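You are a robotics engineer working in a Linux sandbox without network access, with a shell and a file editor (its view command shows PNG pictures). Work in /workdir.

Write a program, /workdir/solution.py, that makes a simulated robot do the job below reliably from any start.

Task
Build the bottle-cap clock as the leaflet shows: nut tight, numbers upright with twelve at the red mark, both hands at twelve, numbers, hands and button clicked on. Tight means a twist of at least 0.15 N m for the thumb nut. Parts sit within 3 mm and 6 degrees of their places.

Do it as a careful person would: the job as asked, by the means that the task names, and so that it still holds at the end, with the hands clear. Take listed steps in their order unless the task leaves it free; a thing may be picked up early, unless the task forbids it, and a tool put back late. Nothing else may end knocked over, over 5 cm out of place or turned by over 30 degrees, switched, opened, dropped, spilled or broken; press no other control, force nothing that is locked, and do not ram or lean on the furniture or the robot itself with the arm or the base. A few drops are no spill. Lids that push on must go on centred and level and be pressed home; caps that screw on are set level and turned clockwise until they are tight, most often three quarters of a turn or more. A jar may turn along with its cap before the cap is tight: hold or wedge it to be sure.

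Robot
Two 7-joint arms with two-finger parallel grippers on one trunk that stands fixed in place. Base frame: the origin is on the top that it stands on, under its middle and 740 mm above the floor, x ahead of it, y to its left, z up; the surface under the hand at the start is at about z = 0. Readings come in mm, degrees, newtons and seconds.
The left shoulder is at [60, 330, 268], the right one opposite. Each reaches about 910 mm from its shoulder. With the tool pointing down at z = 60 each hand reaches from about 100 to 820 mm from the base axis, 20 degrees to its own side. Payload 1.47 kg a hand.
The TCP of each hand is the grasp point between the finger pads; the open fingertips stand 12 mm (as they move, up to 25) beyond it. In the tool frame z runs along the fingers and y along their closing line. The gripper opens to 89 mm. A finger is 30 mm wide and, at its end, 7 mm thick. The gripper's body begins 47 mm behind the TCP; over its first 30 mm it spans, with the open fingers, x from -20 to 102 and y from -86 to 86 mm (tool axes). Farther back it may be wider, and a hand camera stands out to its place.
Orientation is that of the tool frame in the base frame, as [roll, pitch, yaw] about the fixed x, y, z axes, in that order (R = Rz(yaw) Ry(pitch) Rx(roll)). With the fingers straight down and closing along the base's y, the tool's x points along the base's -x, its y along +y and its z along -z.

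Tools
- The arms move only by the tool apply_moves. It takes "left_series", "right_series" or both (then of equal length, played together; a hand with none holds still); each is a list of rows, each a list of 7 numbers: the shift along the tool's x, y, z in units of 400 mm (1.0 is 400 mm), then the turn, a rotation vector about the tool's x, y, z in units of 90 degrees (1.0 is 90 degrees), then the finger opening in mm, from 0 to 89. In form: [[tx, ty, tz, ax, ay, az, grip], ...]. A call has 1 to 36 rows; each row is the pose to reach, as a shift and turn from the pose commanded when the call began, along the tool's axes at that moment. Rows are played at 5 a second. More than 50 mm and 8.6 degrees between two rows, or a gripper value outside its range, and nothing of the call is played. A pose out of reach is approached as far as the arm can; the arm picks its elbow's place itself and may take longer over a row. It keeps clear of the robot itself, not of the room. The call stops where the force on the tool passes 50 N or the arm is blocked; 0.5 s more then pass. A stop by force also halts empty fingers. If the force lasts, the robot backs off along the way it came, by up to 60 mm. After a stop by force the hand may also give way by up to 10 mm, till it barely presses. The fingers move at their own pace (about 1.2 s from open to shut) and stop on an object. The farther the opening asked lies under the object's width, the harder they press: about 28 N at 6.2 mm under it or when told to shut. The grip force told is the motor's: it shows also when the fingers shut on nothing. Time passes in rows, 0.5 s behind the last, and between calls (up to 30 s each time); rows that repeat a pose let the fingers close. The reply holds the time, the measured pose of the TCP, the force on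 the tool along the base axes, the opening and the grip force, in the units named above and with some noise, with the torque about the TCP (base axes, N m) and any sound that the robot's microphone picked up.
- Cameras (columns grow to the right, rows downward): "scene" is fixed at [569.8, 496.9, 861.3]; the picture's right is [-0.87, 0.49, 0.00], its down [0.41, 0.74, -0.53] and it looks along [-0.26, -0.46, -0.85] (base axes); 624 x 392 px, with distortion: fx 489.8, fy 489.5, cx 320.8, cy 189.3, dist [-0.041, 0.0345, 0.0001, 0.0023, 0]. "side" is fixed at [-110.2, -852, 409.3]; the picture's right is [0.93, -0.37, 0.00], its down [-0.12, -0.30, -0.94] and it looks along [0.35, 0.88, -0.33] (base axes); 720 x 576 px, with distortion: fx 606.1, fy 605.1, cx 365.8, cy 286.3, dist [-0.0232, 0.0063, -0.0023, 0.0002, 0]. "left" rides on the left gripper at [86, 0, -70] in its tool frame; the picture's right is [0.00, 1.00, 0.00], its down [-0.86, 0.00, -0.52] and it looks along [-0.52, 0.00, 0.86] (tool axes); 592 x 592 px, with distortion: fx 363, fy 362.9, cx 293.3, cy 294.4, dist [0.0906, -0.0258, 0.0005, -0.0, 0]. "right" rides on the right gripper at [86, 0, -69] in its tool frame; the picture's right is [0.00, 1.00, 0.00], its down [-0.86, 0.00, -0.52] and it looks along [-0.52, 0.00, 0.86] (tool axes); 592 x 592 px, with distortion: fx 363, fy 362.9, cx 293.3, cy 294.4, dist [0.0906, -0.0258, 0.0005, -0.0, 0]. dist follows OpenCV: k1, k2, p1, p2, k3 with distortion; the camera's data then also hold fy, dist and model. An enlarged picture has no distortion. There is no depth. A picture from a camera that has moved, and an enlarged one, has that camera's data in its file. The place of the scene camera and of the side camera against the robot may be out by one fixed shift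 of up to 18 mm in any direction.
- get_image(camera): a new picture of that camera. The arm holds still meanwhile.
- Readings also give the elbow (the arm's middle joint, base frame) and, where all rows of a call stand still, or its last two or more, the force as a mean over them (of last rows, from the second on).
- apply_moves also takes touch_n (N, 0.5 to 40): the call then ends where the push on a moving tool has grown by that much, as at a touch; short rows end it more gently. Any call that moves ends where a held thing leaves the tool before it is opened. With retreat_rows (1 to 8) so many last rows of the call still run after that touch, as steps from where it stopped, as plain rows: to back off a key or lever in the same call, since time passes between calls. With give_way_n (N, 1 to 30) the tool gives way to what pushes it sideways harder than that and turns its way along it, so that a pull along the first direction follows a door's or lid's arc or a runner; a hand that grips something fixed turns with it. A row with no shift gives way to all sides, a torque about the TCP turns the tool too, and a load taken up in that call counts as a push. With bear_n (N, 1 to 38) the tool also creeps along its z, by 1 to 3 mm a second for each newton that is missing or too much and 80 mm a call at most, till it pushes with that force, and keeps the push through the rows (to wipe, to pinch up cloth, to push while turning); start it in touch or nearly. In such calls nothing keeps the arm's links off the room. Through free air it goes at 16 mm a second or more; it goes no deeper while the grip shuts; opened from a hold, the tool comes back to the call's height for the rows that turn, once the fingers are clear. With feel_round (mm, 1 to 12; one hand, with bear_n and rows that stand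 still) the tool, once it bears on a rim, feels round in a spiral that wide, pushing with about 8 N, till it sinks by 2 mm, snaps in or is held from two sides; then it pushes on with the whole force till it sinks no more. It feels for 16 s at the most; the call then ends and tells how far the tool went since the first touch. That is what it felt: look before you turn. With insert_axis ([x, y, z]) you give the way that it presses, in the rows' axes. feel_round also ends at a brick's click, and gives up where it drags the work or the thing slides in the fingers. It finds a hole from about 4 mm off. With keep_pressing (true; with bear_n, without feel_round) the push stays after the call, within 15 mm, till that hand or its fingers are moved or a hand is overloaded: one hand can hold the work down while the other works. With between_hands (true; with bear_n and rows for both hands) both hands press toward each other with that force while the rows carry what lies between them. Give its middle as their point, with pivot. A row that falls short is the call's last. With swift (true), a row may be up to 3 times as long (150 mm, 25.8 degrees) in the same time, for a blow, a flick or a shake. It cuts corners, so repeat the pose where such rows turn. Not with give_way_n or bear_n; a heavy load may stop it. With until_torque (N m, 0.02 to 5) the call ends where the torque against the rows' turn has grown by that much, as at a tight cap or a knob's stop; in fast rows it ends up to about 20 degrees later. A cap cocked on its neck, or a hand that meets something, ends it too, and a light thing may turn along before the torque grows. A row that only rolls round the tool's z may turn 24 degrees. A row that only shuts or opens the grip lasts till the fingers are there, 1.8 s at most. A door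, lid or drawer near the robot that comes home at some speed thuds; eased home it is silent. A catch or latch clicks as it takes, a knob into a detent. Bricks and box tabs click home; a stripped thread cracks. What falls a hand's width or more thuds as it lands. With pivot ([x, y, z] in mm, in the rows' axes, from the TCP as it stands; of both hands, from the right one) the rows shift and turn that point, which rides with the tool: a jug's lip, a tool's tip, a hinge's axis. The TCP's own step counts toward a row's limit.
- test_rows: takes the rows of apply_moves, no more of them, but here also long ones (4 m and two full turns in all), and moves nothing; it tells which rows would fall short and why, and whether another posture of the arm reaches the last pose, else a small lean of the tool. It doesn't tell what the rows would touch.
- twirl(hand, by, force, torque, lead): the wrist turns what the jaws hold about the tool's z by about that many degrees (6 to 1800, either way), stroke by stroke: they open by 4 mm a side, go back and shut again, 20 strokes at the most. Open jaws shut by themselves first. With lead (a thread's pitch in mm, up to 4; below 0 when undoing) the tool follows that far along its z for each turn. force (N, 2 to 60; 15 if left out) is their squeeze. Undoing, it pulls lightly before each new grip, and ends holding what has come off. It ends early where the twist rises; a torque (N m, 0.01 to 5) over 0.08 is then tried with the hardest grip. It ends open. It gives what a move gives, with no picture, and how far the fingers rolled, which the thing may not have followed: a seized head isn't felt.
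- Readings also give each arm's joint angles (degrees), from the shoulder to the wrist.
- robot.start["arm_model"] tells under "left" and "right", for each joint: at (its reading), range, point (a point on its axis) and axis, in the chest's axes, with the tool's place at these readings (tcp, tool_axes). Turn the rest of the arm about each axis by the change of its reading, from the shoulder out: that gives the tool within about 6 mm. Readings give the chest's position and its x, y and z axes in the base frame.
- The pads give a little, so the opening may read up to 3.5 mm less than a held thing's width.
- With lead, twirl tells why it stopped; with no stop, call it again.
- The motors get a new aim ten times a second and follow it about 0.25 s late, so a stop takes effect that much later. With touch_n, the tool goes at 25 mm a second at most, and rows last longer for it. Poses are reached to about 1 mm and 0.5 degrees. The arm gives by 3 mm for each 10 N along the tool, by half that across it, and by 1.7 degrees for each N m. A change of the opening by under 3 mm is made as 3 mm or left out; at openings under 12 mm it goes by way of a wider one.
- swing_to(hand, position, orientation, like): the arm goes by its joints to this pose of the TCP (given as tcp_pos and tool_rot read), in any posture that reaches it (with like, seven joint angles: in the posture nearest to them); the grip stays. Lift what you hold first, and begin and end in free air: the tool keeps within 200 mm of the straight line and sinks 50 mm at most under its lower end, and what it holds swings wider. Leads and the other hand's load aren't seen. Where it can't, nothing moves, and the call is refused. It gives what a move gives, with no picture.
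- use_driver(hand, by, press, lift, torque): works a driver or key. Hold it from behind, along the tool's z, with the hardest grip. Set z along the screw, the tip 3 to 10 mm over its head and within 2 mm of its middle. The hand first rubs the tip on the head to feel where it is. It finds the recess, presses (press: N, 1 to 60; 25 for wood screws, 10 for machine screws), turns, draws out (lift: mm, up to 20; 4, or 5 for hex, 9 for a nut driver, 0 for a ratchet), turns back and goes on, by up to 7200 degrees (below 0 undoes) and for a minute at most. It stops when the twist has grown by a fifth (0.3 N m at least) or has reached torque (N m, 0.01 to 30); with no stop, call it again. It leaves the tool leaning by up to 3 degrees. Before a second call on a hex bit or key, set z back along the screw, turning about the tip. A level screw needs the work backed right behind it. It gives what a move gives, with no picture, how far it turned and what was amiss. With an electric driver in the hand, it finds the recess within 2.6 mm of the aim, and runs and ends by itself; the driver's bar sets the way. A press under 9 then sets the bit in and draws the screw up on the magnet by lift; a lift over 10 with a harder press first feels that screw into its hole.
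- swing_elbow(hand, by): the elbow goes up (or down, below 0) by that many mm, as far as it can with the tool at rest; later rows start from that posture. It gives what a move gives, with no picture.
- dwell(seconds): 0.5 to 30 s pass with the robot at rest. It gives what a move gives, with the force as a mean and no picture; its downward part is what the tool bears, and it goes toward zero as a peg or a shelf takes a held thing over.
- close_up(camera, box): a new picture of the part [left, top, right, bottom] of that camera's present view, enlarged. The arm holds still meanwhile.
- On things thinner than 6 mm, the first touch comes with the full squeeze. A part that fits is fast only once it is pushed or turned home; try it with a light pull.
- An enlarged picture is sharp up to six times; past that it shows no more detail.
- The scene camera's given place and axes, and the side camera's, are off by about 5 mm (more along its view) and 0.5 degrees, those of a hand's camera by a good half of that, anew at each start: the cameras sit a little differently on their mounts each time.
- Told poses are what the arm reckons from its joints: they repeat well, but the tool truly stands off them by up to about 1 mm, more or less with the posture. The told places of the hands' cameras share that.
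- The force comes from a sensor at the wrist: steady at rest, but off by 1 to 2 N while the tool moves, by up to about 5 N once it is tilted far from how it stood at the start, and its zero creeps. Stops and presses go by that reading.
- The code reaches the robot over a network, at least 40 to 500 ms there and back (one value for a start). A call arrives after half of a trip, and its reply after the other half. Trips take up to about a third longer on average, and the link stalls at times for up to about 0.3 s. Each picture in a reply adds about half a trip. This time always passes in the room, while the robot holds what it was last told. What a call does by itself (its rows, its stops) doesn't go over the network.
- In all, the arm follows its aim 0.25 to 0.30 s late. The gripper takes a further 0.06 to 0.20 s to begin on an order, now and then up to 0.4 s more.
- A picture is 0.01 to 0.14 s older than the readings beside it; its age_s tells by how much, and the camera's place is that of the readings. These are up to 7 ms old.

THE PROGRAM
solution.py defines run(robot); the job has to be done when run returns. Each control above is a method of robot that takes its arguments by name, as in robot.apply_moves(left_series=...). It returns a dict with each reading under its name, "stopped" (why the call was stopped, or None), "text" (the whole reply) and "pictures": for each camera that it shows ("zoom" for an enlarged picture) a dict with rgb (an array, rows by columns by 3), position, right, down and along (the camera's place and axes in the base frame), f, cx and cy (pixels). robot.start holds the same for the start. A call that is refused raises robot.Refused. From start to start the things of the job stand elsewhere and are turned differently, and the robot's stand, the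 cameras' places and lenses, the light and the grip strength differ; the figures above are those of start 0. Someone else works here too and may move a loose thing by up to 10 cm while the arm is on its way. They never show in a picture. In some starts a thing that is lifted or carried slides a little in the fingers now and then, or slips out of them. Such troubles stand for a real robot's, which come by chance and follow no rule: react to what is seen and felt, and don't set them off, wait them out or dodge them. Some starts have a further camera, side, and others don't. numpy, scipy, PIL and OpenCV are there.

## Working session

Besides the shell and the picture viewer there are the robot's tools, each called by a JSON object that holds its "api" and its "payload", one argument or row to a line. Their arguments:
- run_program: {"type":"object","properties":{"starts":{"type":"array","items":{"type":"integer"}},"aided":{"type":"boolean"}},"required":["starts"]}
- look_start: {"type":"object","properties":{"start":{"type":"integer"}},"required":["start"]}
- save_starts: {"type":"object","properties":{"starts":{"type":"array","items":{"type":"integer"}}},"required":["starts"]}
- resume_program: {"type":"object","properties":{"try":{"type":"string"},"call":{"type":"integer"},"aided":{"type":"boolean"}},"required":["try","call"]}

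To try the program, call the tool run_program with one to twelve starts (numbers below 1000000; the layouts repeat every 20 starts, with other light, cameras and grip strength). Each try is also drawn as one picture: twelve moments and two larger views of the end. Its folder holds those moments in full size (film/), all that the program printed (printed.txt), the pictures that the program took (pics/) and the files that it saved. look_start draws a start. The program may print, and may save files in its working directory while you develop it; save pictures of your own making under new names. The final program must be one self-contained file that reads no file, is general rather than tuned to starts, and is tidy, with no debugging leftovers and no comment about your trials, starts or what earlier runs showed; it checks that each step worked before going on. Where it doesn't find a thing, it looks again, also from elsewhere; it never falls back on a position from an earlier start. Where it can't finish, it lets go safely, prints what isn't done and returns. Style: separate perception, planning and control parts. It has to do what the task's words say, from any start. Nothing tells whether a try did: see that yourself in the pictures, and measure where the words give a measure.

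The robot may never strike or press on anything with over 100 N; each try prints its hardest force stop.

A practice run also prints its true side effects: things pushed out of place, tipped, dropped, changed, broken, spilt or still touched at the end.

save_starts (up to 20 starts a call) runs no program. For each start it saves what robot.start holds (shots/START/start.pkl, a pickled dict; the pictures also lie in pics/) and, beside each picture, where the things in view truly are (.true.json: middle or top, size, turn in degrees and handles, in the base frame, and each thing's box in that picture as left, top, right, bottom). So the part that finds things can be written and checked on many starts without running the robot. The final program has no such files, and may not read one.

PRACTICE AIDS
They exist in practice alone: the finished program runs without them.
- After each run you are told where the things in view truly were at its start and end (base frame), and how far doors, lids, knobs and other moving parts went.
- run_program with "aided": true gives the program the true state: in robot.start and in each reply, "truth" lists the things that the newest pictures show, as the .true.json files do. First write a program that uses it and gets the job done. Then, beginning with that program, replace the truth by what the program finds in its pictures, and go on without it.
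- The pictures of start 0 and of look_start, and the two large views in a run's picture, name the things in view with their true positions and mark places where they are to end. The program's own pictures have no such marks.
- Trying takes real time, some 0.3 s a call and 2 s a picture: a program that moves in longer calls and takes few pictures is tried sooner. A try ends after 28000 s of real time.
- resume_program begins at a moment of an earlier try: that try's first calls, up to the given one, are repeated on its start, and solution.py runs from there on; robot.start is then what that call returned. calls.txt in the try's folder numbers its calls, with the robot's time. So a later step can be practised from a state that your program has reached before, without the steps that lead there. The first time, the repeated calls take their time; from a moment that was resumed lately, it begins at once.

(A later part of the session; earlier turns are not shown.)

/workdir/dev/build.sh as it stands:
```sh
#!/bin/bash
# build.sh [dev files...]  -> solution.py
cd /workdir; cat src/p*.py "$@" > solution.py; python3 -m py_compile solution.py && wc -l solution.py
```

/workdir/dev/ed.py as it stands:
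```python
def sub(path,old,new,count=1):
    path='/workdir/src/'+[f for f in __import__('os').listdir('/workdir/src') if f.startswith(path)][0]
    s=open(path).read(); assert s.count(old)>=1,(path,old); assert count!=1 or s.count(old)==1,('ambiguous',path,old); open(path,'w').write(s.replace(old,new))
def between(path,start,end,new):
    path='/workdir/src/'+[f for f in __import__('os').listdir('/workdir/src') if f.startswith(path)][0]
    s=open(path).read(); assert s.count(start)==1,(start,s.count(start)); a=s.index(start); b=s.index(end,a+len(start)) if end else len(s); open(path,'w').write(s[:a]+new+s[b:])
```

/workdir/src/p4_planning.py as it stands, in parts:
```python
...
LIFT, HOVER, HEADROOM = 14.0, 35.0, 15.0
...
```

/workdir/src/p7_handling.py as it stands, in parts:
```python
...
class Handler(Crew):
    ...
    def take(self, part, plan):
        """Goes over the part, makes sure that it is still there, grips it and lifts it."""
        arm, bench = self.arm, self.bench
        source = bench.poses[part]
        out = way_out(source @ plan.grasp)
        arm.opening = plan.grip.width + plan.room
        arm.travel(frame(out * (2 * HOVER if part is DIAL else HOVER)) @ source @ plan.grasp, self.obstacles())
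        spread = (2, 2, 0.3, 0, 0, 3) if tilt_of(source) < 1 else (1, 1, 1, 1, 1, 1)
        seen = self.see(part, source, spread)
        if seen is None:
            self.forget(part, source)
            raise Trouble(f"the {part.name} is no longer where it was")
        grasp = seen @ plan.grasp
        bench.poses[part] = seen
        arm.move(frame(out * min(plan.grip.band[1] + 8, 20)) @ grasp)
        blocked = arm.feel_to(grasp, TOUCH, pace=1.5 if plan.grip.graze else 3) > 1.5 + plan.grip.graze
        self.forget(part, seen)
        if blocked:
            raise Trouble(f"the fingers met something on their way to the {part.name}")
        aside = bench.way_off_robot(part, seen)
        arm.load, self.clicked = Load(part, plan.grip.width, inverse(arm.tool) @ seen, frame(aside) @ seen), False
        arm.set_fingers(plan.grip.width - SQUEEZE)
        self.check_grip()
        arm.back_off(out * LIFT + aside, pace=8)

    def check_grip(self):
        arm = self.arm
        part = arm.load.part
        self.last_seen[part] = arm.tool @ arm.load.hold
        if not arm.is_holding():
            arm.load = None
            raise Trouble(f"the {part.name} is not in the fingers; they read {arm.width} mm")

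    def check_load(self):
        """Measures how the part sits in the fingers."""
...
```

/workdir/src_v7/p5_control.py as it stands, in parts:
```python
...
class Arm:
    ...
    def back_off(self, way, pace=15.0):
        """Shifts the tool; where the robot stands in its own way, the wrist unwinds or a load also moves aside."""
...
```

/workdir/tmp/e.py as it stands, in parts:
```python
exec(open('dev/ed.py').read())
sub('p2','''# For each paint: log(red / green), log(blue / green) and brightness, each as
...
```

```bash
cd /workdir && cp -r src src_v8 && python3 - <<'E'
exec(open('dev/ed.py').read())
sub('p7','''        self.check_grip()
        arm.back_off(out * LIFT + aside, pace=8)
''','''        self.check_grip()
        gripped = arm.width
        arm.back_off(out * LIFT + aside, pace=8)
        if abs(arm.width - gripped) > 1.5:
            self.check_load()
''')
E
echo '{}' > dev/opt.json && dev/build.sh dev/log.py && cat dev/log.py && cat dev/sum.sh
```

```text
2932 solution.py


# ---- development logging (not part of the final program) ----
import pickle as _pk, time as _tm, traceback as _tb, os as _os, json as _js, builtins as _bi
_LOG=open('log.txt','a'); _N=[0]; _T0=_tm.time(); _CALLS=[0]; _LASTV=[None]
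def L(*a):
    _bi.print(*[np.round(x,2).tolist() if isinstance(x,np.ndarray) else (round(float(x),2) if isinstance(x,(float,np.floating)) else x) for x in a],file=_LOG,flush=True)
def print(*a): L('PRINT',*a); _bi.print(*a)
def P6(p): return None if p is None else np.r_[place_of(p),yaw_of(p),tilt_of(p)]
def _wrap(owner,name):
    def deco(f):
        old=owner[name] if isinstance(owner,dict) else getattr(owner,name)
        def new(*a,**k): return f(old,*a,**k)
        if isinstance(owner,dict): owner[name]=new
        else: setattr(owner,name,new)
    return deco
_G=globals()
@_wrap(Arm,'note')
def _(old,self,reply):
    old(self,reply)
    extra=[l for l in reply['text'].split('\n') if not l.startswith(('left_','right_','chest','time_s')) and 'joints allow' not in l and l.strip() and not l.startswith('truth')]
    if reply is not self.robot.start: L('   ',self.side[0],'#%d'%_CALLS[0],reply['time_s'],np.r_[place_of(self.tool),yaw_of(self.tool),180-tilt_of(self.tool)].round(1),'w',self.width,'F',self.force,*[e.replace('; the commanded pose now lies on the row\'s line, as far along as the tool got','').replace('the force on the tool changed by as much as was asked','TOUCH')[:330] for e in extra])
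@_wrap(Arm,'look')
def _(old,self,point=None,size=None):
    v=old(self,point,size); _N[0]+=1; v.n=_N[0]
    _pk.dump(dict(rgb=v.rgb.astype(np.uint8),f=v.focal,cx=v.centre[0],cy=v.centre[1],position=v.told[:3,3],right=v.told[:3,0],down=v.told[:3,1],along=v.told[:3,2],tcp=place_of(v.tool),R=v.tool[:3,:3],w=self.width,offset=self.lens.offset,cast=self.lens.cast,side=self.side),open(f'v{v.n:03d}.pkl','wb'))
    L('    view',v.n,self.side[0],'#%d'%_CALLS[0]); _LASTV[0]=v
    return v
@_wrap(Arm,'rehearse')
def _(old,self,poses):
    r=old(self,poses)
    if 'fall short' in r: L('    cannot play',P6(poses[-1]),re.sub(r'row [0-9, ]+ \(|; it does with.*','',r.replace('\n',' '))[:200])
    return r
@_wrap(_G,'pose_in_fingers')
def _(old,view,part,guess,middle):
    _QUIET[0]=1
    try: pose,shown=old(view,part,guess,middle)
    finally: _QUIET[0]=0
    d=six_of(inverse(view.tool)@pose@inverse(guess)@view.tool); m=carry(inverse(view.tool),middle)
    L('  held' if length(d[3:])<3.5 else '  SLID',part.name,'v',view.n,P6(pose),'tool d',np.r_[carry(motion(d),m)-m,d[3:]],'shown',shown)
    SHOW(view,[(part.shape,pose)]+([(part.label,pose)] if part.label else []))
    return pose,shown
def SHOW(v,items,tag=''):
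    im=np.clip(v.rgb[:,:,::-1]*1.2,0,255).astype(np.uint8).copy()
    for shape,pose in items:
        for q in edges_in_sight(v,shape,pose,(),False)[1]: cv2.circle(im,(int(q[0]*16),int(q[1]*16)),14,(255,0,255),-1,cv2.LINE_AA,4)
    cv2.imwrite(f'o{getattr(v,"n",0):03d}{tag}.jpg',im)
_QUIET=[0]; _CAL=[0]
@_wrap(_G,'refine')
def _(old,views,part,guess,spread,reach,others=()):
    pose,shown=old(views,part,guess,spread,reach,others)
    if not _QUIET[0]:
        L('  refine',part.name,'v',[getattr(v,'n',0) for v in views],P6(pose),'d',six_of(inverse(guess)@pose),'shown',shown)
        if len(views)==1: SHOW(views[0],[(part.shape,pose)]+([(part.label,pose)] if part.label else []))
    return pose,shown
@_wrap(_G,'pose_near')
def _(old,views,part,*a):
    _QUIET[0]=1; t=_tm.process_time()
    try: pose=old(views,part,*a); shown=pose is not None and refine(views,part,pose,(.1,)*6,0.4,a[2])[1]
    finally: _QUIET[0]=0
    L('  near',part.name,[v.n for v in views],P6(pose),'shown',shown,'cpu',_tm.process_time()-t)
    for v in views: SHOW(v,[(part.shape,pose)] if pose is not None else [])
    return pose
@_wrap(_G,'agreement')
def _(old,views,shape,pose,paint=None,others=()):
    r=old(views,shape,pose,paint,others)
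    name={id(CRADLE.shape):'cradle',id(DIAL.shape):'dial',id(SHAFT):'shaft',id(POSTS):'posts'}.get(id(shape))
    if name and not _QUIET[0] and not _CAL[0]:
        L('  agree',name,[getattr(v,'n',0) for v in views],P6(pose),r)
        for v in views: SHOW(v,[(shape,pose)])
    return r
@_wrap(_G,'calibrate')
def _(old,views,*a):
    _CAL[0]=1; r=old(views,*a); _CAL[0]=0; L('  lens',six_of(views[0].lens.offset),views[0].lens.cast); return r
@_wrap(_G,'find_large')
def _(old,views,thing,*a):
    r=old(views,thing,*a); L('  large',thing.name,P6(r)); return r
@_wrap(_G,'read_tray')
def _(old,view,tray):
    r=old(view,tray); L('  tray',P6(tray),{c.number:P6(p).round().tolist()[:4] for c,p in r.items()}); SHOW(view,[(TRAY.shape,tray)]+[(c.label,p) for c,p in r.items()]); return r
@_wrap(Handler,'plan')
def _(old,self,part,*a):
    t=_tm.process_time(); r=old(self,part,*a); s=self.bench.poses[part]
    tl=lambda p: np.r_[place_of(p),yaw_of(p),180-tilt_of(p)].round(1)
    L('  plan',part.name,*(('L' if r.chain.foot[1]>0 else 'R','grasp',tl(s@r.grasp),'to',tl(r.target@r.grasp),'part',P6(r.target),'room',r.room,'hold',place_of(inverse(r.grasp))) if r else ('NONE',)),'cpu',_tm.process_time()-t); return r
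@_wrap(Builder,'offset')
def _(old,self,part):
    r=old(self,part)
    if r[0]<20: L('  offset',part.name,np.array(r))
    return r
for _n in ('take','insert','tighten','aim','touch_top','press_home','confirm','let_go','search','locate','set_down','check_load','measure_shaft','look_over','put_aside','read_caps','make_room','drag'):
    if hasattr(Builder,_n):
        @_wrap(Builder,_n)
        def _(old,self,*a,_n=_n):
            L(' >',_n,*[x.name if isinstance(x,Thing) else x for x in a if isinstance(x,Thing) or (isinstance(x,np.ndarray) and x.ndim==1)]); return old(self,*a)
class _Proxy:
    def __init__(s,robot): s._r=robot; s.start=robot.start; s.Refused=robot.Refused
    def __getattr__(s,name):
        f=getattr(s._r,name)
        def call(**k):
            _CALLS[0]+=1
            try: s.last=f(**k)
            except s.Refused as e: L('    REFUSED',name,str(e)[:300]); raise
            return s.last
        return call
def _kit(): return {t.name:t for t in (CRADLE,STRIP,TRAY,*LEAFLET)}
class _Pk(_pk.Pickler):
    def persistent_id(s,o):
        if isinstance(o,Thing): return o.name
        if isinstance(o,_Proxy): return '@robot'
def _save(b,i):
    for v in b.overviews: v._paints={}
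    _Pk(open(f'state{i:02d}.pkl','wb')).dump(dict(b=b.__dict__,i=i,calls=_CALLS[0]))
def _load(path,robot):
    class U(_pk.Unpickler):
        def persistent_load(s,k): return robot if k=='@robot' else _kit()[k]
        def find_class(s,m,n): return _G[n] if n in _G and isinstance(_G[n],type) and not m.startswith(('numpy','scipy')) else super().find_class(m,n)
    return U(open(path,'rb')).load()
class _Pk2(_Pk):
    def reducer_override(s,o):
        if isinstance(o,type) and _G.get(o.__name__) is o and o.__module__==Arm.__module__: return (_bi.eval,('__KIT__["%s"]'%o.__name__,))
        return NotImplemented
_bi.__KIT__=_G; _Pk=_Pk2
_STATE=[None]; _OPT=_js.load(open('/workdir/dev/opt.json')) if _os.path.exists('/workdir/dev/opt.json') else {}
@_wrap(Builder,'__init__')
def _(old,self,robot):
    if 'left' in robot.start.get('pictures',{}): return old(self,robot)
    st=_STATE[0]=_load(_OPT['resume'],robot); self.__dict__.update(st['b']); _CALLS[0]=st['calls']
    for k,v in _OPT.get('attrs',{}).items(): self.__dict__.setdefault(k,eval(v))
    if 'sync' in _OPT:
        robot.last=r=robot.dwell(seconds=0.5)
        for a in self.arms.values(): a.note(r); a.reckon(); a.opening=min(a.width,89.0)
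        self.arm=self.arms[_OPT['sync']]
    if 'exec' in _OPT: exec(_OPT['exec'],_G,dict(self=self,K=_kit()))
@_wrap(Builder,'steps')
def _(old,self):
    for i,step in enumerate(old(self)):
        if _STATE[0] and i<_OPT.get('from',_STATE[0]['i']) or i in _OPT.get('skip',()): continue
        if i>=_OPT.get('stop',99): return
        L('STEP',i,getattr(step,'__name__',None) or step.args[0].name,'after call',_CALLS[0],'real',round(_tm.time()-_T0))
        try: _save(self,i)
        except Exception: L(_tb.format_exc())
        yield step
@_wrap(_G,'run')
def _(old,robot):
    try: old(_Proxy(robot))
    except Exception: L(_tb.format_exc()); _bi.print(_tb.format_exc()[-600:])
    L('real',_tm.time()-_T0,'calls',_CALLS[0],'views',_N[0])
@_wrap(Builder,'__init__')
def _(old,self,robot):
    old(self,robot)
    for k,v in list(self.last_seen.items()):
        if np.shape(v)==(3,): self.last_seen[k]=frame(v)
    if not hasattr(self.bench,'back_row'):
        self.bench.back_row=box((BACK_ROW + 15, TABLE_X[1] + 100), TABLE_Y, (0, 230)); self.bench.stands=[s for s in self.bench.stands if abs(s.high[2]-28)>1e-6]
    if not hasattr(self.bench,'wall'): self.bench.set_ends(*table_ends(self.overviews))
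    for c,o in itertools.permutations(self.chains):
        if not hasattr(c,'neighbour'): c.neighbour=o.solids(parking_pose(o,self.bench))
    _RNG[0]=np.random.default_rng(int(abs(sum(robot.start['left_joint angles']))*10)+_OPT.get('seed',0))
    for part in LEAFLET:
        for pat,spec in _OPT.get('drops',{}).items():
            if re.fullmatch(pat,part.name) and _RNG[0].random()<spec[0]: _DROP[part]=list(_RNG[0].uniform(*spec[1:3],size=spec[3] if len(spec)>3 else 1).round(2))
    if _DROP: L('DROPS',{p.name:list(map(float,v)) for p,v in _DROP.items()})
@_wrap(_G,'hand_on_shaft')
def _(old,view,part,seat,others):
    _QUIET[0]=1
    try: pose,shown=old(view,part,seat,others)
    finally: _QUIET[0]=0
    L('  onshaft',part.name,'v',view.n,P6(inverse(seat)@pose),'shown',shown); SHOW(view,[(part.shape,pose)])
    return pose,shown

_DROP={}; _RNG=[None]; _INS=[0]; _BLD=[None]
@_wrap(Builder,'insert')
def _(old,self,*a):
    _INS[0]=1; _BLD[0]=self
    try: return old(self,*a)
    finally: _INS[0]=0
@_wrap(Arm,'follow')
def _(old,self,way,pace=40.0):
    if self.load and _DROP.get(self.load.part) and _INS[0] and length((place_of(way[-1])-place_of(self.aim))[:2])>60:
        f=_DROP[self.load.part].pop(); _BLD[0].setbacks_reset=True; steps=subdivide([self.aim,*way],pace)[:34]
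        d=np.cumsum([length(place_of(b)-place_of(a)) for a,b in zip([self.aim]+steps,steps)])
        k=int(np.searchsorted(d,f*d[-1])); steps=steps[:k+3]; steps+=steps[-1:]*2
        while gap_between(self.aim,steps[-1])[1]>165: steps.pop()
        rows=self.rows(steps); k=max(0,min(k-1,len(steps)-3))
        for r in list(rows.values())[0][k:]: r[6]=min(89,self.load.width+8)
        L('INJECT',self.load.part.name,'at',carry(steps[k]@self.load.hold,self.load.part.middle))
        self.note(self.robot.apply_moves(**rows)); self.reckon(); self.set_fingers(self.opening)
        raise Trouble('INJECTED drop')
    return old(self,way,pace)
@_wrap(Builder,'carry_out')
def _(old,self,step):
    try: return old(self,step)
    except Trouble as e:
        if not _OPT.get('drops') or not hasattr(step,'args') or step.args[0] in (MOVEMENT,DIAL): raise
        L('PRINT SKIPPED',step.args[0].name,str(e)); self.let_go()
#!/bin/bash
# sum.sh run : one line per notable event
for d in /workdir/runs/$1*; do echo "== $(basename $d) $(grep '^real' $d/log.txt | cut -c1-50) last: $(grep ^STEP $d/log.txt | tail -1 | cut -c1-28)"
awk '/^STEP/{s=$2" "$3" "$4} /PRINT|INJECT |SLID|Traceback|Error|REFUSED|heard: [^s]|> search/{print "  ["s"] "$0}' $d/log.txt | grep -v 'search movement$\|search board$\|clock is built' | sed 's/ after\]/]/; s/PRINT //' | cut -c1-${W:-170} | uniq | head -${N:-14}; done
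```

{"api": "run_program", "payload": {
  "starts": [148,150,151,152,153,155,158,159,147,143,146,157]
}}

```text
start 148: the program ran to its end; ended at 1267 s after 719 calls; force stops 0; side effects: none; picture: runs/055_start148/film.png
truly, at the start (base frame, mm): clock movement middle [185.0, 411.0, 29.0], turned 19.0 degrees; clock face board middle [450.0, 442.0, 42.0], turned -93.0 degrees; steel washer middle [455.0, -79.0, 21.0], turned -86.0 degrees; number cap middle [159.0, -81.0, 26.0], turned -79.0 degrees; number cap middle [158.0, -133.0, 26.0], turned -116.0 degrees; number cap middle [158.0, -185.0, 26.0], turned -86.0 degrees; number cap middle [157.0, -237.0, 26.0], turned -61.0 degrees; number cap middle [211.0, -82.0, 26.0], turned -101.0 degrees; number cap middle [210.0, -134.0, 26.0], turned -73.0 degrees; number cap middle [210.0, -186.0, 26.0], turned -123.0 degrees; number cap middle [209.0, -238.0, 26.0], turned -83.0 degrees; number cap middle [263.0, -82.0, 26.0], turned -106.0 degrees; number cap middle [262.0, -134.0, 26.0], turned -67.0 degrees; number cap middle [262.0, -186.0, 26.0], turned -97.0 degrees; number cap middle [261.0, -238.0, 26.0], turned -56.0 degrees; thumb nut middle [456.0, -133.0, 15.0], turned -167.0 degrees
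truly, at the end (base frame, mm): clock movement middle [358.0, 100.0, 41.0], turned -90.0 degrees; clock face board middle [345.0, 100.0, 35.0], turned -90.0 degrees; steel washer middle [345.0, 100.0, 34.0], turned -67.0 degrees; number cap middle [274.0, 141.0, 40.0], turned -91.0 degrees; number cap middle [385.0, 29.0, 40.0], turned -90.0 degrees; number cap middle [416.0, 141.0, 40.0], turned -90.0 degrees; number cap middle [303.0, 29.0, 40.0], turned -90.0 degrees; number cap middle [345.0, 182.0, 40.0], turned -90.0 degrees; number cap middle [427.0, 100.0, 40.0], turned -90.0 degrees; number cap middle [273.0, 59.0, 40.0], turned -91.0 degrees; number cap middle [415.0, 59.0, 40.0], turned -90.0 degrees; number cap middle [344.0, 18.0, 40.0], turned -90.0 degrees; number cap middle [386.0, 171.0, 40.0], turned -91.0 degrees; number cap middle [263.0, 100.0, 40.0], turned -91.0 degrees; number cap middle [304.0, 171.0, 40.0], turned -91.0 degrees; thumb nut middle [346.0, 100.0, 39.0], turned -173.0 degrees
The clock is built.

start 150: the program ran to its end; ended at 1705 s after 863 calls; force stops 0; side effects: none; picture: runs/055_start150/film.png
truly, at the start (base frame, mm): clock movement middle [74.0, 217.0, 29.0], turned 47.0 degrees; clock face board middle [414.0, 366.0, 42.0], turned -110.0 degrees; steel washer middle [355.0, -82.0, 21.0], turned -88.0 degrees; number cap middle [173.0, -77.0, 26.0], turned -92.0 degrees; number cap middle [160.0, -128.0, 26.0], turned -129.0 degrees; number cap middle [148.0, -178.0, 26.0], turned -99.0 degrees; number cap middle [135.0, -229.0, 26.0], turned -74.0 degrees; number cap middle [223.0, -90.0, 26.0], turned -114.0 degrees; number cap middle [211.0, -140.0, 26.0], turned -86.0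 degrees; number cap middle [198.0, -191.0, 26.0], turned -136.0 degrees; number cap middle [186.0, -241.0, 26.0], turned -96.0 degrees; number cap middle [274.0, -103.0, 26.0], turned -119.0 degrees; number cap middle [261.0, -153.0, 26.0], turned -80.0 degrees; number cap middle [249.0, -204.0, 26.0], turned -110.0 degrees; number cap middle [236.0, -254.0, 26.0], turned -69.0 degrees; thumb nut middle [391.0, -141.0, 15.0], turned -82.0 degrees
truly, at the end (base frame, mm): clock movement middle [357.0, 100.0, 41.0], turned -90.0 degrees; clock face board middle [346.0, 101.0, 35.0], turned -90.0 degrees; steel washer middle [346.0, 101.0, 34.0], turned -78.0 degrees; number cap middle [275.0, 142.0, 40.0], turned -90.0 degrees; number cap middle [387.0, 30.0, 40.0], turned -91.0 degrees; number cap middle [396.0, 118.0, 36.0], turned -64.0 degrees; number cap middle [305.0, 30.0, 40.0], turned -90.0 degrees; number cap middle [346.0, 183.0, 40.0], turned -90.0 degrees; number cap middle [428.0, 101.0, 40.0], turned -90.0 degrees; number cap middle [275.0, 60.0, 40.0], turned -90.0 degrees; number cap middle [417.0, 60.0, 40.0], turned -90.0 degrees; number cap middle [346.0, 19.0, 40.0], turned -90.0 degrees; number cap middle [387.0, 172.0, 40.0], turned -90.0 degrees; number cap middle [264.0, 101.0, 40.0], turned -90.0 degrees; number cap middle [305.0, 172.0, 40.0], turned -90.0 degrees; thumb nut middle [345.0, 100.0, 39.0], turned -109.0 degrees
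Setback: the left arm was stopped in row 3 (left hand): the held thing left the tool.
Setback: the right arm was stopped in row 19 (right hand): the held thing left the tool.
Giving up: the cap 11 is nowhere to be seen.
Not fitted: cap 11, hour hand, minute hand, button.

start 151: the program ran to its end; ended at 2049 s after 978 calls; force stops 0; side effects: none; picture: runs/055_start151/film.png
truly, at the start (base frame, mm): clock movement middle [64.0, 159.0, 29.0], turned 108.0 degrees; clock face board middle [396.0, 360.0, 42.0], turned -101.0 degrees; steel washer middle [383.0, -95.0, 21.0], turned -74.0 degrees; number cap middle [172.0, -114.0, 26.0], turned -73.0 degrees; number cap middle [177.0, -166.0, 26.0], turned -110.0 degrees; number cap middle [182.0, -218.0, 26.0], turned -80.0 degrees; number cap middle [187.0, -269.0, 26.0], turned -55.0 degrees; number cap middle [224.0, -109.0, 26.0], turned -95.0 degrees; number cap middle [229.0, -161.0, 26.0], turned -67.0 degrees; number cap middle [234.0, -213.0, 26.0], turned -117.0 degrees; number cap middle [239.0, -264.0, 26.0], turned -77.0 degrees; number cap middle [276.0, -104.0, 26.0], turned -100.0 degrees; number cap middle [281.0, -156.0, 26.0], turned -61.0 degrees; number cap middle [286.0, -208.0, 26.0], turned -91.0 degrees; number cap middle [291.0, -259.0, 26.0], turned -50.0 degrees; thumb nut middle [565.0, -155.0, 5.0], turned 79.0 degrees
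truly, at the end (base frame, mm): clock movement middle [357.0, 100.0, 41.0], turned -90.0 degrees; clock face board middle [346.0, 100.0, 35.0], turned -90.0 degrees; steel washer middle [346.0, 100.0, 34.0], turned -66.0 degrees; number cap middle [275.0, 141.0, 40.0], turned -90.0 degrees; number cap middle [387.0, 29.0, 40.0], turned -90.0 degrees; number cap middle [370.0, 162.0, 42.0], turned -10.0 degrees; number cap middle [305.0, 29.0, 40.0], turned -90.0 degrees; number cap middle [346.0, 182.0, 40.0], turned -90.0 degrees; number cap middle [428.0, 100.0, 40.0], turned -90.0 degrees; number cap middle [275.0, 59.0, 40.0], turned -90.0 degrees; number cap middle [417.0, 59.0, 40.0], turned -90.0 degrees; number cap middle [346.0, 18.0, 40.0], turned -90.0 degrees; number cap middle [387.0, 171.0, 40.0], turned -90.0 degrees; number cap middle [264.0, 100.0, 40.0], turned -90.0 degrees; number cap middle [305.0, 171.0, 40.0], turned -90.0 degrees; thumb nut middle [345.0, 100.0, 39.0], turned 37.0 degrees
Setback: the left arm was stopped in row 8 (left hand): the held thing left the tool.
Setback: the cap 9 catches above its seat.
Setback: the right arm was stopped in row 11 (right hand): the held thing left the tool.
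Setback: the right arm was stopped in row 23 (right hand): the held thing left the tool.
Giving up: the cap 11 is nowhere to be seen.
Not fitted: cap 11, hour hand, minute hand, button.

start 152: the program ran to its end; ended at 1337 s after 744 calls; force stops 0; side effects: none; picture: runs/055_start152/film.png
truly, at the start (base frame, mm): clock movement middle [161.0, 214.0, 29.0], turned -128.0 degrees; clock face board middle [422.0, 209.0, 42.0], turned -95.0 degrees; steel washer middle [454.0, -190.0, 21.0], turned -84.0 degrees; number cap middle [186.0, -156.0, 26.0], turned -81.0 degrees; number cap middle [183.0, -208.0, 26.0], turned -118.0 degrees; number cap middle [180.0, -260.0, 26.0], turned -88.0 degrees; number cap middle [177.0, -312.0, 26.0], turned -63.0 degrees; number cap middle [238.0, -159.0, 26.0], turned -103.0 degrees; number cap middle [235.0, -211.0, 26.0], turned -75.0 degrees; number cap middle [232.0, -263.0, 26.0], turned -125.0 degrees; number cap middle [229.0, -315.0, 26.0], turned -85.0 degrees; number cap middle [290.0, -162.0, 26.0], turned -108.0 degrees; number cap middle [287.0, -214.0, 26.0], turned -69.0 degrees; number cap middle [284.0, -266.0, 26.0], turned -99.0 degrees; number cap middle [281.0, -318.0, 26.0], turned -58.0 degrees; thumb nut middle [522.0, -243.0, 15.0], turned -103.0 degrees
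truly, at the end (base frame, mm): clock movement middle [357.0, 0.0, 41.0], turned -91.0 degrees; clock face board middle [344.0, 0.0, 35.0], turned -90.0 degrees; steel washer middle [345.0, 0.0, 34.0], turned -49.0 degrees; number cap middle [273.0, 41.0, 40.0], turned -90.0 degrees; number cap middle [386.0, -71.0, 40.0], turned -90.0 degrees; number cap middle [415.0, 42.0, 40.0], turned -90.0 degrees; number cap middle [304.0, -71.0, 40.0], turned -90.0 degrees; number cap middle [344.0, 82.0, 40.0], turned -90.0 degrees; number cap middle [426.0, 1.0, 40.0], turned -90.0 degrees; number cap middle [274.0, -41.0, 40.0], turned -90.0 degrees; number cap middle [416.0, -40.0, 40.0], turned -90.0 degrees; number cap middle [345.0, -82.0, 40.0], turned -90.0 degrees; number cap middle [385.0, 71.0, 40.0], turned -89.0 degrees; number cap middle [262.0, 0.0, 40.0], turned -90.0 degrees; number cap middle [303.0, 71.0, 40.0], turned -90.0 degrees; thumb nut middle [345.0, 0.0, 39.0], turned -51.0 degrees
The clock is built.

start 153: the program ran to its end; ended at 1179 s after 715 calls; force stops 0; side effects: none; picture: runs/055_start153/film.png
truly, at the start (base frame, mm): clock movement middle [89.0, 149.0, 29.0], turned 80.0 degrees; clock face board middle [399.0, 457.0, 42.0], turned -115.0 degrees; steel washer middle [424.0, -117.0, 21.0], turned -86.0 degrees; number cap middle [223.0, -78.0, 26.0], turned -77.0 degrees; number cap middle [225.0, -130.0, 26.0], turned -114.0 degrees; number cap middle [226.0, -182.0, 26.0], turned -84.0 degrees; number cap middle [227.0, -234.0, 26.0], turned -59.0 degrees; number cap middle [275.0, -76.0, 26.0], turned -99.0 degrees; number cap middle [277.0, -128.0, 26.0], turned -71.0 degrees; number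 cap middle [278.0, -180.0, 26.0], turned -121.0 degrees; number cap middle [279.0, -232.0, 26.0], turned -81.0 degrees; number cap middle [327.0, -75.0, 26.0], turned -104.0 degrees; number cap middle [329.0, -127.0, 26.0], turned -65.0 degrees; number cap middle [330.0, -179.0, 26.0], turned -95.0 degrees; number cap middle [331.0, -231.0, 26.0], turned -54.0 degrees; thumb nut middle [540.0, -151.0, 5.0], turned 4.0 degrees
truly, at the end (base frame, mm): clock movement middle [357.0, 100.0, 41.0], turned -91.0 degrees; clock face board middle [344.0, 100.0, 35.0], turned -90.0 degrees; steel washer middle [345.0, 100.0, 34.0], turned -53.0 degrees; number cap middle [273.0, 141.0, 40.0], turned -90.0 degrees; number cap middle [386.0, 29.0, 40.0], turned -90.0 degrees; number cap middle [415.0, 141.0, 40.0], turned -90.0 degrees; number cap middle [304.0, 29.0, 40.0], turned -90.0 degrees; number cap middle [344.0, 182.0, 40.0], turned -90.0 degrees; number cap middle [426.0, 100.0, 40.0], turned -90.0 degrees; number cap middle [274.0, 59.0, 40.0], turned -90.0 degrees; number cap middle [416.0, 59.0, 40.0], turned -90.0 degrees; number cap middle [345.0, 18.0, 40.0], turned -89.0 degrees; number cap middle [385.0, 171.0, 40.0], turned -90.0 degrees; number cap middle [262.0, 99.0, 40.0], turned -90.0 degrees; number cap middle [303.0, 171.0, 40.0], turned -90.0 degrees; thumb nut middle [345.0, 100.0, 39.0], turned -53.0 degrees
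The clock is built.

start 155: the program ran to its end; ended at 1421 s after 742 calls; force stops 0; side effects: none; picture: runs/055_start155/film.png
truly, at the start (base frame, mm): clock movement middle [120.0, 121.0, 29.0], turned 80.0 degrees; clock face board middle [314.0, 336.0, 42.0], turned -129.0 degrees; steel washer middle [429.0, -83.0, 21.0], turned -87.0 degrees; number cap middle [219.0, -71.0, 26.0], turned -87.0 degrees; number cap middle [211.0, -122.0, 26.0], turned -124.0 degrees; number cap middle [202.0, -173.0, 26.0], turned -94.0 degrees; number cap middle [194.0, -225.0, 26.0], turned -69.0 degrees; number cap middle [271.0, -79.0, 26.0], turned -109.0 degrees; number cap middle [262.0, -131.0, 26.0], turned -81.0 degrees; number cap middle [254.0, -182.0, 26.0], turned -131.0 degrees; number cap middle [245.0, -233.0, 26.0], turned -91.0 degrees; number cap middle [322.0, -88.0, 26.0], turned -114.0 degrees; number cap middle [313.0, -139.0, 26.0], turned -75.0 degrees; number cap middle [305.0, -191.0, 26.0], turned -105.0 degrees; number cap middle [296.0, -242.0, 26.0], turned -64.0 degrees; thumb nut middle [503.0, -163.0, 15.0], turned -44.0 degrees
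truly, at the end (base frame, mm): clock movement middle [357.0, 100.0, 41.0], turned -90.0 degrees; clock face board middle [346.0, 100.0, 35.0], turned -90.0 degrees; steel washer middle [345.0, 100.0, 34.0], turned -62.0 degrees; number cap middle [275.0, 141.0, 40.0], turned -90.0 degrees; number cap middle [387.0, 29.0, 40.0], turned -90.0 degrees; number cap middle [417.0, 141.0, 40.0], turned -90.0 degrees; number cap middle [305.0, 29.0, 40.0], turned -90.0 degrees; number cap middle [346.0, 182.0, 40.0], turned -90.0 degrees; number cap middle [428.0, 100.0, 40.0], turned -90.0 degrees; number cap middle [275.0, 59.0, 40.0], turned -90.0 degrees; number cap middle [417.0, 59.0, 40.0], turned -91.0 degrees; number cap middle [346.0, 18.0, 40.0], turned -90.0 degrees; number cap middle [387.0, 171.0, 40.0], turned -90.0 degrees; number cap middle [264.0, 100.0, 40.0], turned -90.0 degrees; number cap middle [305.0, 171.0, 40.0], turned -90.0 degrees; thumb nut middle [345.0, 100.0, 39.0], turned -43.0 degrees
The clock is built.

start 158: the program ran to its end; ended at 1513 s after 881 calls; force stops 0; side effects: none; picture: runs/055_start158/film.png
truly, at the start (base frame, mm): clock movement middle [122.0, 27.0, 29.0], turned -28.0 degrees; clock face board middle [413.0, 239.0, 42.0], turned -109.0 degrees; steel washer middle [446.0, -190.0, 21.0], turned -90.0 degrees; number cap middle [231.0, -220.0, 26.0], turned -89.0 degrees; number cap middle [222.0, -271.0, 26.0], turned -126.0 degrees; number cap middle [212.0, -322.0, 26.0], turned -96.0 degrees; number cap middle [203.0, -373.0, 26.0], turned -71.0 degrees; number cap middle [282.0, -229.0, 26.0], turned -111.0 degrees; number cap middle [273.0, -280.0, 26.0], turned -83.0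 degrees; number cap middle [263.0, -331.0, 26.0], turned -133.0 degrees; number cap middle [254.0, -383.0, 26.0], turned -93.0 degrees; number cap middle [333.0, -239.0, 26.0], turned -116.0 degrees; number cap middle [324.0, -290.0, 26.0], turned -77.0 degrees; number cap middle [314.0, -341.0, 26.0], turned -107.0 degrees; number cap middle [305.0, -392.0, 26.0], turned -66.0 degrees; thumb nut middle [492.0, -255.0, 15.0], turned -33.0 degrees
truly, at the end (base frame, mm): clock movement middle [357.0, -1.0, 41.0], turned -90.0 degrees; clock face board middle [345.0, 0.0, 35.0], turned -90.0 degrees; steel washer middle [345.0, 0.0, 34.0], turned -52.0 degrees; number cap middle [274.0, 41.0, 40.0], turned -90.0 degrees; number cap middle [386.0, -71.0, 40.0], turned -90.0 degrees; number cap middle [416.0, 41.0, 40.0], turned -90.0 degrees; number cap middle [304.0, -71.0, 40.0], turned -90.0 degrees; number cap middle [346.0, 82.0, 40.0], turned -90.0 degrees; number cap middle [427.0, 0.0, 40.0], turned -91.0 degrees; number cap middle [274.0, -41.0, 40.0], turned -90.0 degrees; number cap middle [416.0, -41.0, 40.0], turned -90.0 degrees; number cap middle [345.0, -82.0, 40.0], turned -91.0 degrees; number cap middle [386.0, 71.0, 40.0], turned -90.0 degrees; number cap middle [263.0, 0.0, 40.0], turned -90.0 degrees; number cap middle [304.0, 71.0, 40.0], turned -91.0 degrees; thumb nut middle [345.0, 0.0, 39.0], turned -24.0 degrees
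Setback: the cap 10 catches above its seat.
Setback: the right arm was stopped in row 12 (right hand): the held thing left the tool.
Setback: the right arm was stopped in row 3 (right hand): the held thing left the tool.
The clock is built.

start 159: the program ran to its end; ended at 1179 s after 700 calls; force stops 0; side effects: none; picture: runs/055_start159/film.png
truly, at the start (base frame, mm): clock movement middle [76.0, 137.0, 29.0], turned -49.0 degrees; clock face board middle [371.0, 254.0, 42.0], turned -78.0 degrees; steel washer middle [445.0, -290.0, 21.0], turned -90.0 degrees; number cap middle [193.0, -360.0, 26.0], turned -48.0 degrees; number cap middle [219.0, -405.0, 26.0], turned -85.0 degrees; number cap middle [245.0, -450.0, 26.0], turned -55.0 degrees; number cap middle [272.0, -495.0, 26.0], turned -30.0 degrees; number cap middle [238.0, -334.0, 26.0], turned -70.0 degrees; number cap middle [264.0, -379.0, 26.0], turned -42.0 degrees; number cap middle [290.0, -424.0, 26.0], turned -92.0 degrees; number cap middle [316.0, -469.0, 26.0], turned -52.0 degrees; number cap middle [283.0, -308.0, 26.0], turned -75.0 degrees; number cap middle [309.0, -353.0, 26.0], turned -36.0 degrees; number cap middle [335.0, -398.0, 26.0], turned -66.0 degrees; number cap middle [361.0, -443.0, 26.0], turned -25.0 degrees; thumb nut middle [559.0, -312.0, 5.0], turned -77.0 degrees
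truly, at the end (base frame, mm): clock movement middle [357.0, -100.0, 41.0], turned -91.0 degrees; clock face board middle [345.0, -101.0, 35.0], turned -90.0 degrees; steel washer middle [345.0, -100.0, 34.0], turned -63.0 degrees; number cap middle [274.0, -60.0, 40.0], turned -90.0 degrees; number cap middle [386.0, -172.0, 40.0], turned -90.0 degrees; number cap middle [416.0, -60.0, 40.0], turned -90.0 degrees; number cap middle [304.0, -172.0, 40.0], turned -90.0 degrees; number cap middle [345.0, -19.0, 40.0], turned -90.0 degrees; number cap middle [427.0, -101.0, 40.0], turned -90.0 degrees; number cap middle [274.0, -142.0, 40.0], turned -90.0 degrees; number cap middle [416.0, -142.0, 40.0], turned -90.0 degrees; number cap middle [345.0, -183.0, 40.0], turned -90.0 degrees; number cap middle [386.0, -30.0, 40.0], turned -90.0 degrees; number cap middle [263.0, -101.0, 40.0], turned -90.0 degrees; number cap middle [304.0, -30.0, 40.0], turned -91.0 degrees; thumb nut middle [345.0, -100.0, 39.0], turned 37.0 degrees
The clock is built.

start 147: the program ran to its end; ended at 1105 s after 706 calls; force stops 0; side effects: none; picture: runs/055_start147/film.png
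truly, at the start (base frame, mm): clock movement middle [107.0, -107.0, 29.0], turned -5.0 degrees; clock face board middle [379.0, -72.0, 42.0], turned -94.0 degrees; steel washer middle [414.0, -515.0, 21.0], turned -91.0 degrees; number cap middle [200.0, -483.0, 26.0], turned -117.0 degrees; number cap middle [168.0, -523.0, 26.0], turned -154.0 degrees; number cap middle [136.0, -564.0, 26.0], turned -124.0 degrees; number cap middle [103.0, -605.0, 26.0], turned -99.0 degrees; number cap middle [241.0, -515.0, 26.0], turned -139.0 degrees; number cap middle [209.0, -556.0, 26.0], turned -111.0 degrees; number cap middle [176.0, -596.0, 26.0], turned -161.0 degrees; number cap middle [144.0, -637.0, 26.0], turned -121.0 degrees; number cap middle [282.0, -547.0, 26.0], turned -144.0 degrees; number cap middle [249.0, -588.0, 26.0], turned -105.0 degrees; number cap middle [217.0, -629.0, 26.0], turned -135.0 degrees; number cap middle [185.0, -669.0, 26.0], turned -94.0 degrees; thumb nut middle [466.0, -539.0, 15.0], turned -161.0 degrees
truly, at the end (base frame, mm): clock movement middle [357.0, -299.0, 41.0], turned -90.0 degrees; clock face board middle [344.0, -299.0, 35.0], turned -90.0 degrees; steel washer middle [344.0, -299.0, 34.0], turned -67.0 degrees; number cap middle [273.0, -258.0, 40.0], turned -90.0 degrees; number cap middle [385.0, -370.0, 40.0], turned -90.0 degrees; number cap middle [415.0, -258.0, 40.0], turned -90.0 degrees; number cap middle [303.0, -370.0, 40.0], turned -90.0 degrees; number cap middle [344.0, -217.0, 40.0], turned -90.0 degrees; number cap middle [426.0, -299.0, 40.0], turned -90.0 degrees; number cap middle [273.0, -340.0, 40.0], turned -90.0 degrees; number cap middle [415.0, -340.0, 40.0], turned -90.0 degrees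; number cap middle [344.0, -381.0, 40.0], turned -90.0 degrees; number cap middle [385.0, -228.0, 40.0], turned -90.0 degrees; number cap middle [262.0, -299.0, 40.0], turned -89.0 degrees; number cap middle [303.0, -228.0, 40.0], turned -90.0 degrees; thumb nut middle [345.0, -299.0, 39.0], turned -144.0 degrees
The clock is built.

start 143: the program ran to its end; ended at 1282 s after 804 calls; force stops 0; side effects: none; picture: runs/055_start143/film.png
truly, at the start (base frame, mm): clock movement middle [117.0, 162.0, 29.0], turned 140.0 degrees; clock face board middle [390.0, 461.0, 42.0], turned -58.0 degrees; steel washer middle [386.0, -19.0, 21.0], turned -90.0 degrees; number cap middle [108.0, -52.0, 26.0], turned -51.0 degrees; number cap middle [131.0, -98.0, 26.0], turned -88.0 degrees; number cap middle [155.0, -144.0, 26.0], turned -58.0 degrees; number cap middle [179.0, -190.0, 26.0], turned -33.0 degrees; number cap middle [154.0, -28.0, 26.0], turned -73.0 degrees; number cap middle [178.0, -74.0, 26.0], turned -45.0 degrees; number cap middle [201.0, -120.0, 26.0], turned -95.0 degrees; number cap middle [225.0, -167.0, 26.0], turned -55.0 degrees; number cap middle [200.0, -4.0, 26.0], turned -78.0 degrees; number cap middle [224.0, -50.0, 26.0], turned -39.0 degrees; number cap middle [248.0, -97.0, 26.0], turned -69.0 degrees; number cap middle [271.0, -143.0, 26.0], turned -28.0 degrees; thumb nut middle [467.0, -65.0, 11.0], turned -84.0 degrees
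truly, at the end (base frame, mm): clock movement middle [357.0, 150.0, 41.0], turned -91.0 degrees; clock face board middle [345.0, 150.0, 35.0], turned -90.0 degrees; steel washer middle [345.0, 150.0, 34.0], turned -77.0 degrees; number cap middle [274.0, 190.0, 40.0], turned -90.0 degrees; number cap middle [387.0, 79.0, 40.0], turned -90.0 degrees; number cap middle [416.0, 191.0, 40.0], turned -90.0 degrees; number cap middle [305.0, 78.0, 40.0], turned -90.0 degrees; number cap middle [344.0, 232.0, 40.0], turned -90.0 degrees; number cap middle [427.0, 150.0, 40.0], turned -90.0 degrees; number cap middle [274.0, 108.0, 40.0], turned -90.0 degrees; number cap middle [416.0, 109.0, 40.0], turned -90.0 degrees; number cap middle [346.0, 68.0, 40.0], turned -89.0 degrees; number cap middle [386.0, 221.0, 40.0], turned -90.0 degrees; number cap middle [263.0, 149.0, 40.0], turned -90.0 degrees; number cap middle [304.0, 220.0, 40.0], turned -90.0 degrees; thumb nut middle [345.0, 150.0, 39.0], turned -110.0 degrees
Setback: the minute hand is no longer where it was.
The clock is built.

start 146: the program ran to its end; ended at 1364 s after 872 calls; force stops 0; side effects: none; picture: runs/055_start146/film.png
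truly, at the start (base frame, mm): clock movement middle [206.0, 379.0, 29.0], turned -64.0 degrees; clock face board middle [438.0, 469.0, 42.0], turned -100.0 degrees; steel washer middle [435.0, 31.0, 21.0], turned -90.0 degrees; number cap middle [236.0, 8.0, 26.0], turned -115.0 degrees; number cap middle [205.0, -34.0, 26.0], turned -152.0 degrees; number cap middle [174.0, -75.0, 26.0], turned -122.0 degrees; number cap middle [143.0, -117.0, 26.0], turned -97.0 degrees; number cap middle [278.0, -23.0, 26.0], turned -137.0 degrees; number cap middle [247.0, -65.0, 26.0], turned -109.0 degrees; number cap middle [216.0, -107.0, 26.0], turned -159.0 degrees; number cap middle [185.0, -148.0, 26.0], turned -119.0 degrees; number cap middle [320.0, -54.0, 26.0], turned -142.0 degrees; number cap middle [289.0, -96.0, 26.0], turned -103.0 degrees; number cap middle [258.0, -138.0, 26.0], turned -133.0 degrees; number cap middle [226.0, -179.0, 26.0], turned -92.0 degrees; thumb nut middle [541.0, 68.0, 5.0], turned 162.0 degrees
truly, at the end (base frame, mm): clock movement middle [357.0, 199.0, 41.0], turned -91.0 degrees; clock face board middle [345.0, 199.0, 35.0], turned -90.0 degrees; steel washer middle [345.0, 199.0, 34.0], turned -71.0 degrees; number cap middle [273.0, 240.0, 40.0], turned -90.0 degrees; number cap middle [386.0, 129.0, 40.0], turned -90.0 degrees; number cap middle [415.0, 241.0, 40.0], turned -90.0 degrees; number cap middle [304.0, 128.0, 40.0], turned -90.0 degrees; number cap middle [344.0, 281.0, 40.0], turned -90.0 degrees; number cap middle [427.0, 200.0, 40.0], turned -90.0 degrees; number cap middle [274.0, 158.0, 40.0], turned -90.0 degrees; number cap middle [416.0, 159.0, 40.0], turned -90.0 degrees; number cap middle [345.0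, 117.0, 40.0], turned -90.0 degrees; number cap middle [385.0, 271.0, 40.0], turned -88.0 degrees; number cap middle [263.0, 199.0, 40.0], turned -89.0 degrees; number cap middle [303.0, 270.0, 40.0], turned -90.0 degrees; thumb nut middle [345.0, 200.0, 39.0], turned -143.0 degrees
The clock is built.

start 157: the program ran to its end; ended at 1839 s after 1111 calls; force stops 0; side effects: none; picture: runs/055_start157/film.png
truly, at the start (base frame, mm): clock movement middle [84.0, 169.0, 29.0], turned -20.0 degrees; clock face board middle [391.0, 311.0, 42.0], turned -83.0 degrees; steel washer middle [429.0, -113.0, 21.0], turned -96.0 degrees; number cap middle [154.0, -47.0, 26.0], turned -86.0 degrees; number cap middle [147.0, -98.0, 26.0], turned -123.0 degrees; number cap middle [140.0, -150.0, 26.0], turned -93.0 degrees; number cap middle [133.0, -201.0, 26.0], turned -68.0 degrees; number cap middle [206.0, -54.0, 26.0], turned -108.0 degrees; number cap middle [198.0, -106.0, 26.0], turned -80.0 degrees; number cap middle [191.0, -157.0, 26.0], turned -130.0 degrees; number cap middle [184.0, -209.0, 26.0], turned -90.0 degrees; number cap middle [257.0, -61.0, 26.0], turned -113.0 degrees; number cap middle [250.0, -113.0, 26.0], turned -74.0 degrees; number cap middle [243.0, -164.0, 26.0], turned -104.0 degrees; number cap middle [236.0, -216.0, 26.0], turned -63.0 degrees; thumb nut middle [495.0, -200.0, 11.0], turned -115.0 degrees
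truly, at the end (base frame, mm): clock movement middle [357.0, 100.0, 41.0], turned -90.0 degrees; clock face board middle [344.0, 100.0, 35.0], turned -90.0 degrees; steel washer middle [344.0, 100.0, 34.0], turned -69.0 degrees; number cap middle [273.0, 141.0, 40.0], turned -91.0 degrees; number cap middle [385.0, 29.0, 40.0], turned -90.0 degrees; number cap middle [415.0, 141.0, 40.0], turned -90.0 degrees; number cap middle [303.0, 29.0, 40.0], turned -90.0 degrees; number cap middle [344.0, 182.0, 40.0], turned -91.0 degrees; number cap middle [426.0, 99.0, 40.0], turned -91.0 degrees; number cap middle [273.0, 59.0, 40.0], turned -90.0 degrees; number cap middle [415.0, 59.0, 40.0], turned -90.0 degrees; number cap middle [344.0, 18.0, 40.0], turned -90.0 degrees; number cap middle [385.0, 171.0, 40.0], turned -90.0 degrees; number cap middle [262.0, 100.0, 40.0], turned -90.0 degrees; number cap middle [303.0, 171.0, 40.0], turned -90.0 degrees; thumb nut middle [345.0, 100.0, 39.0], turned -1.0 degrees
Setback: the right arm found no clear way.
Setback: the right arm finds no place for the movement.
Setback: the right arm finds no place for the movement.
Setback: the right arm finds no place for the movement.
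Setback: the right arm was stopped in row 6 (right hand): the held thing left the tool.
Setback: the washer is not in the fingers; they read 15.2 mm.
The clock is built.
```

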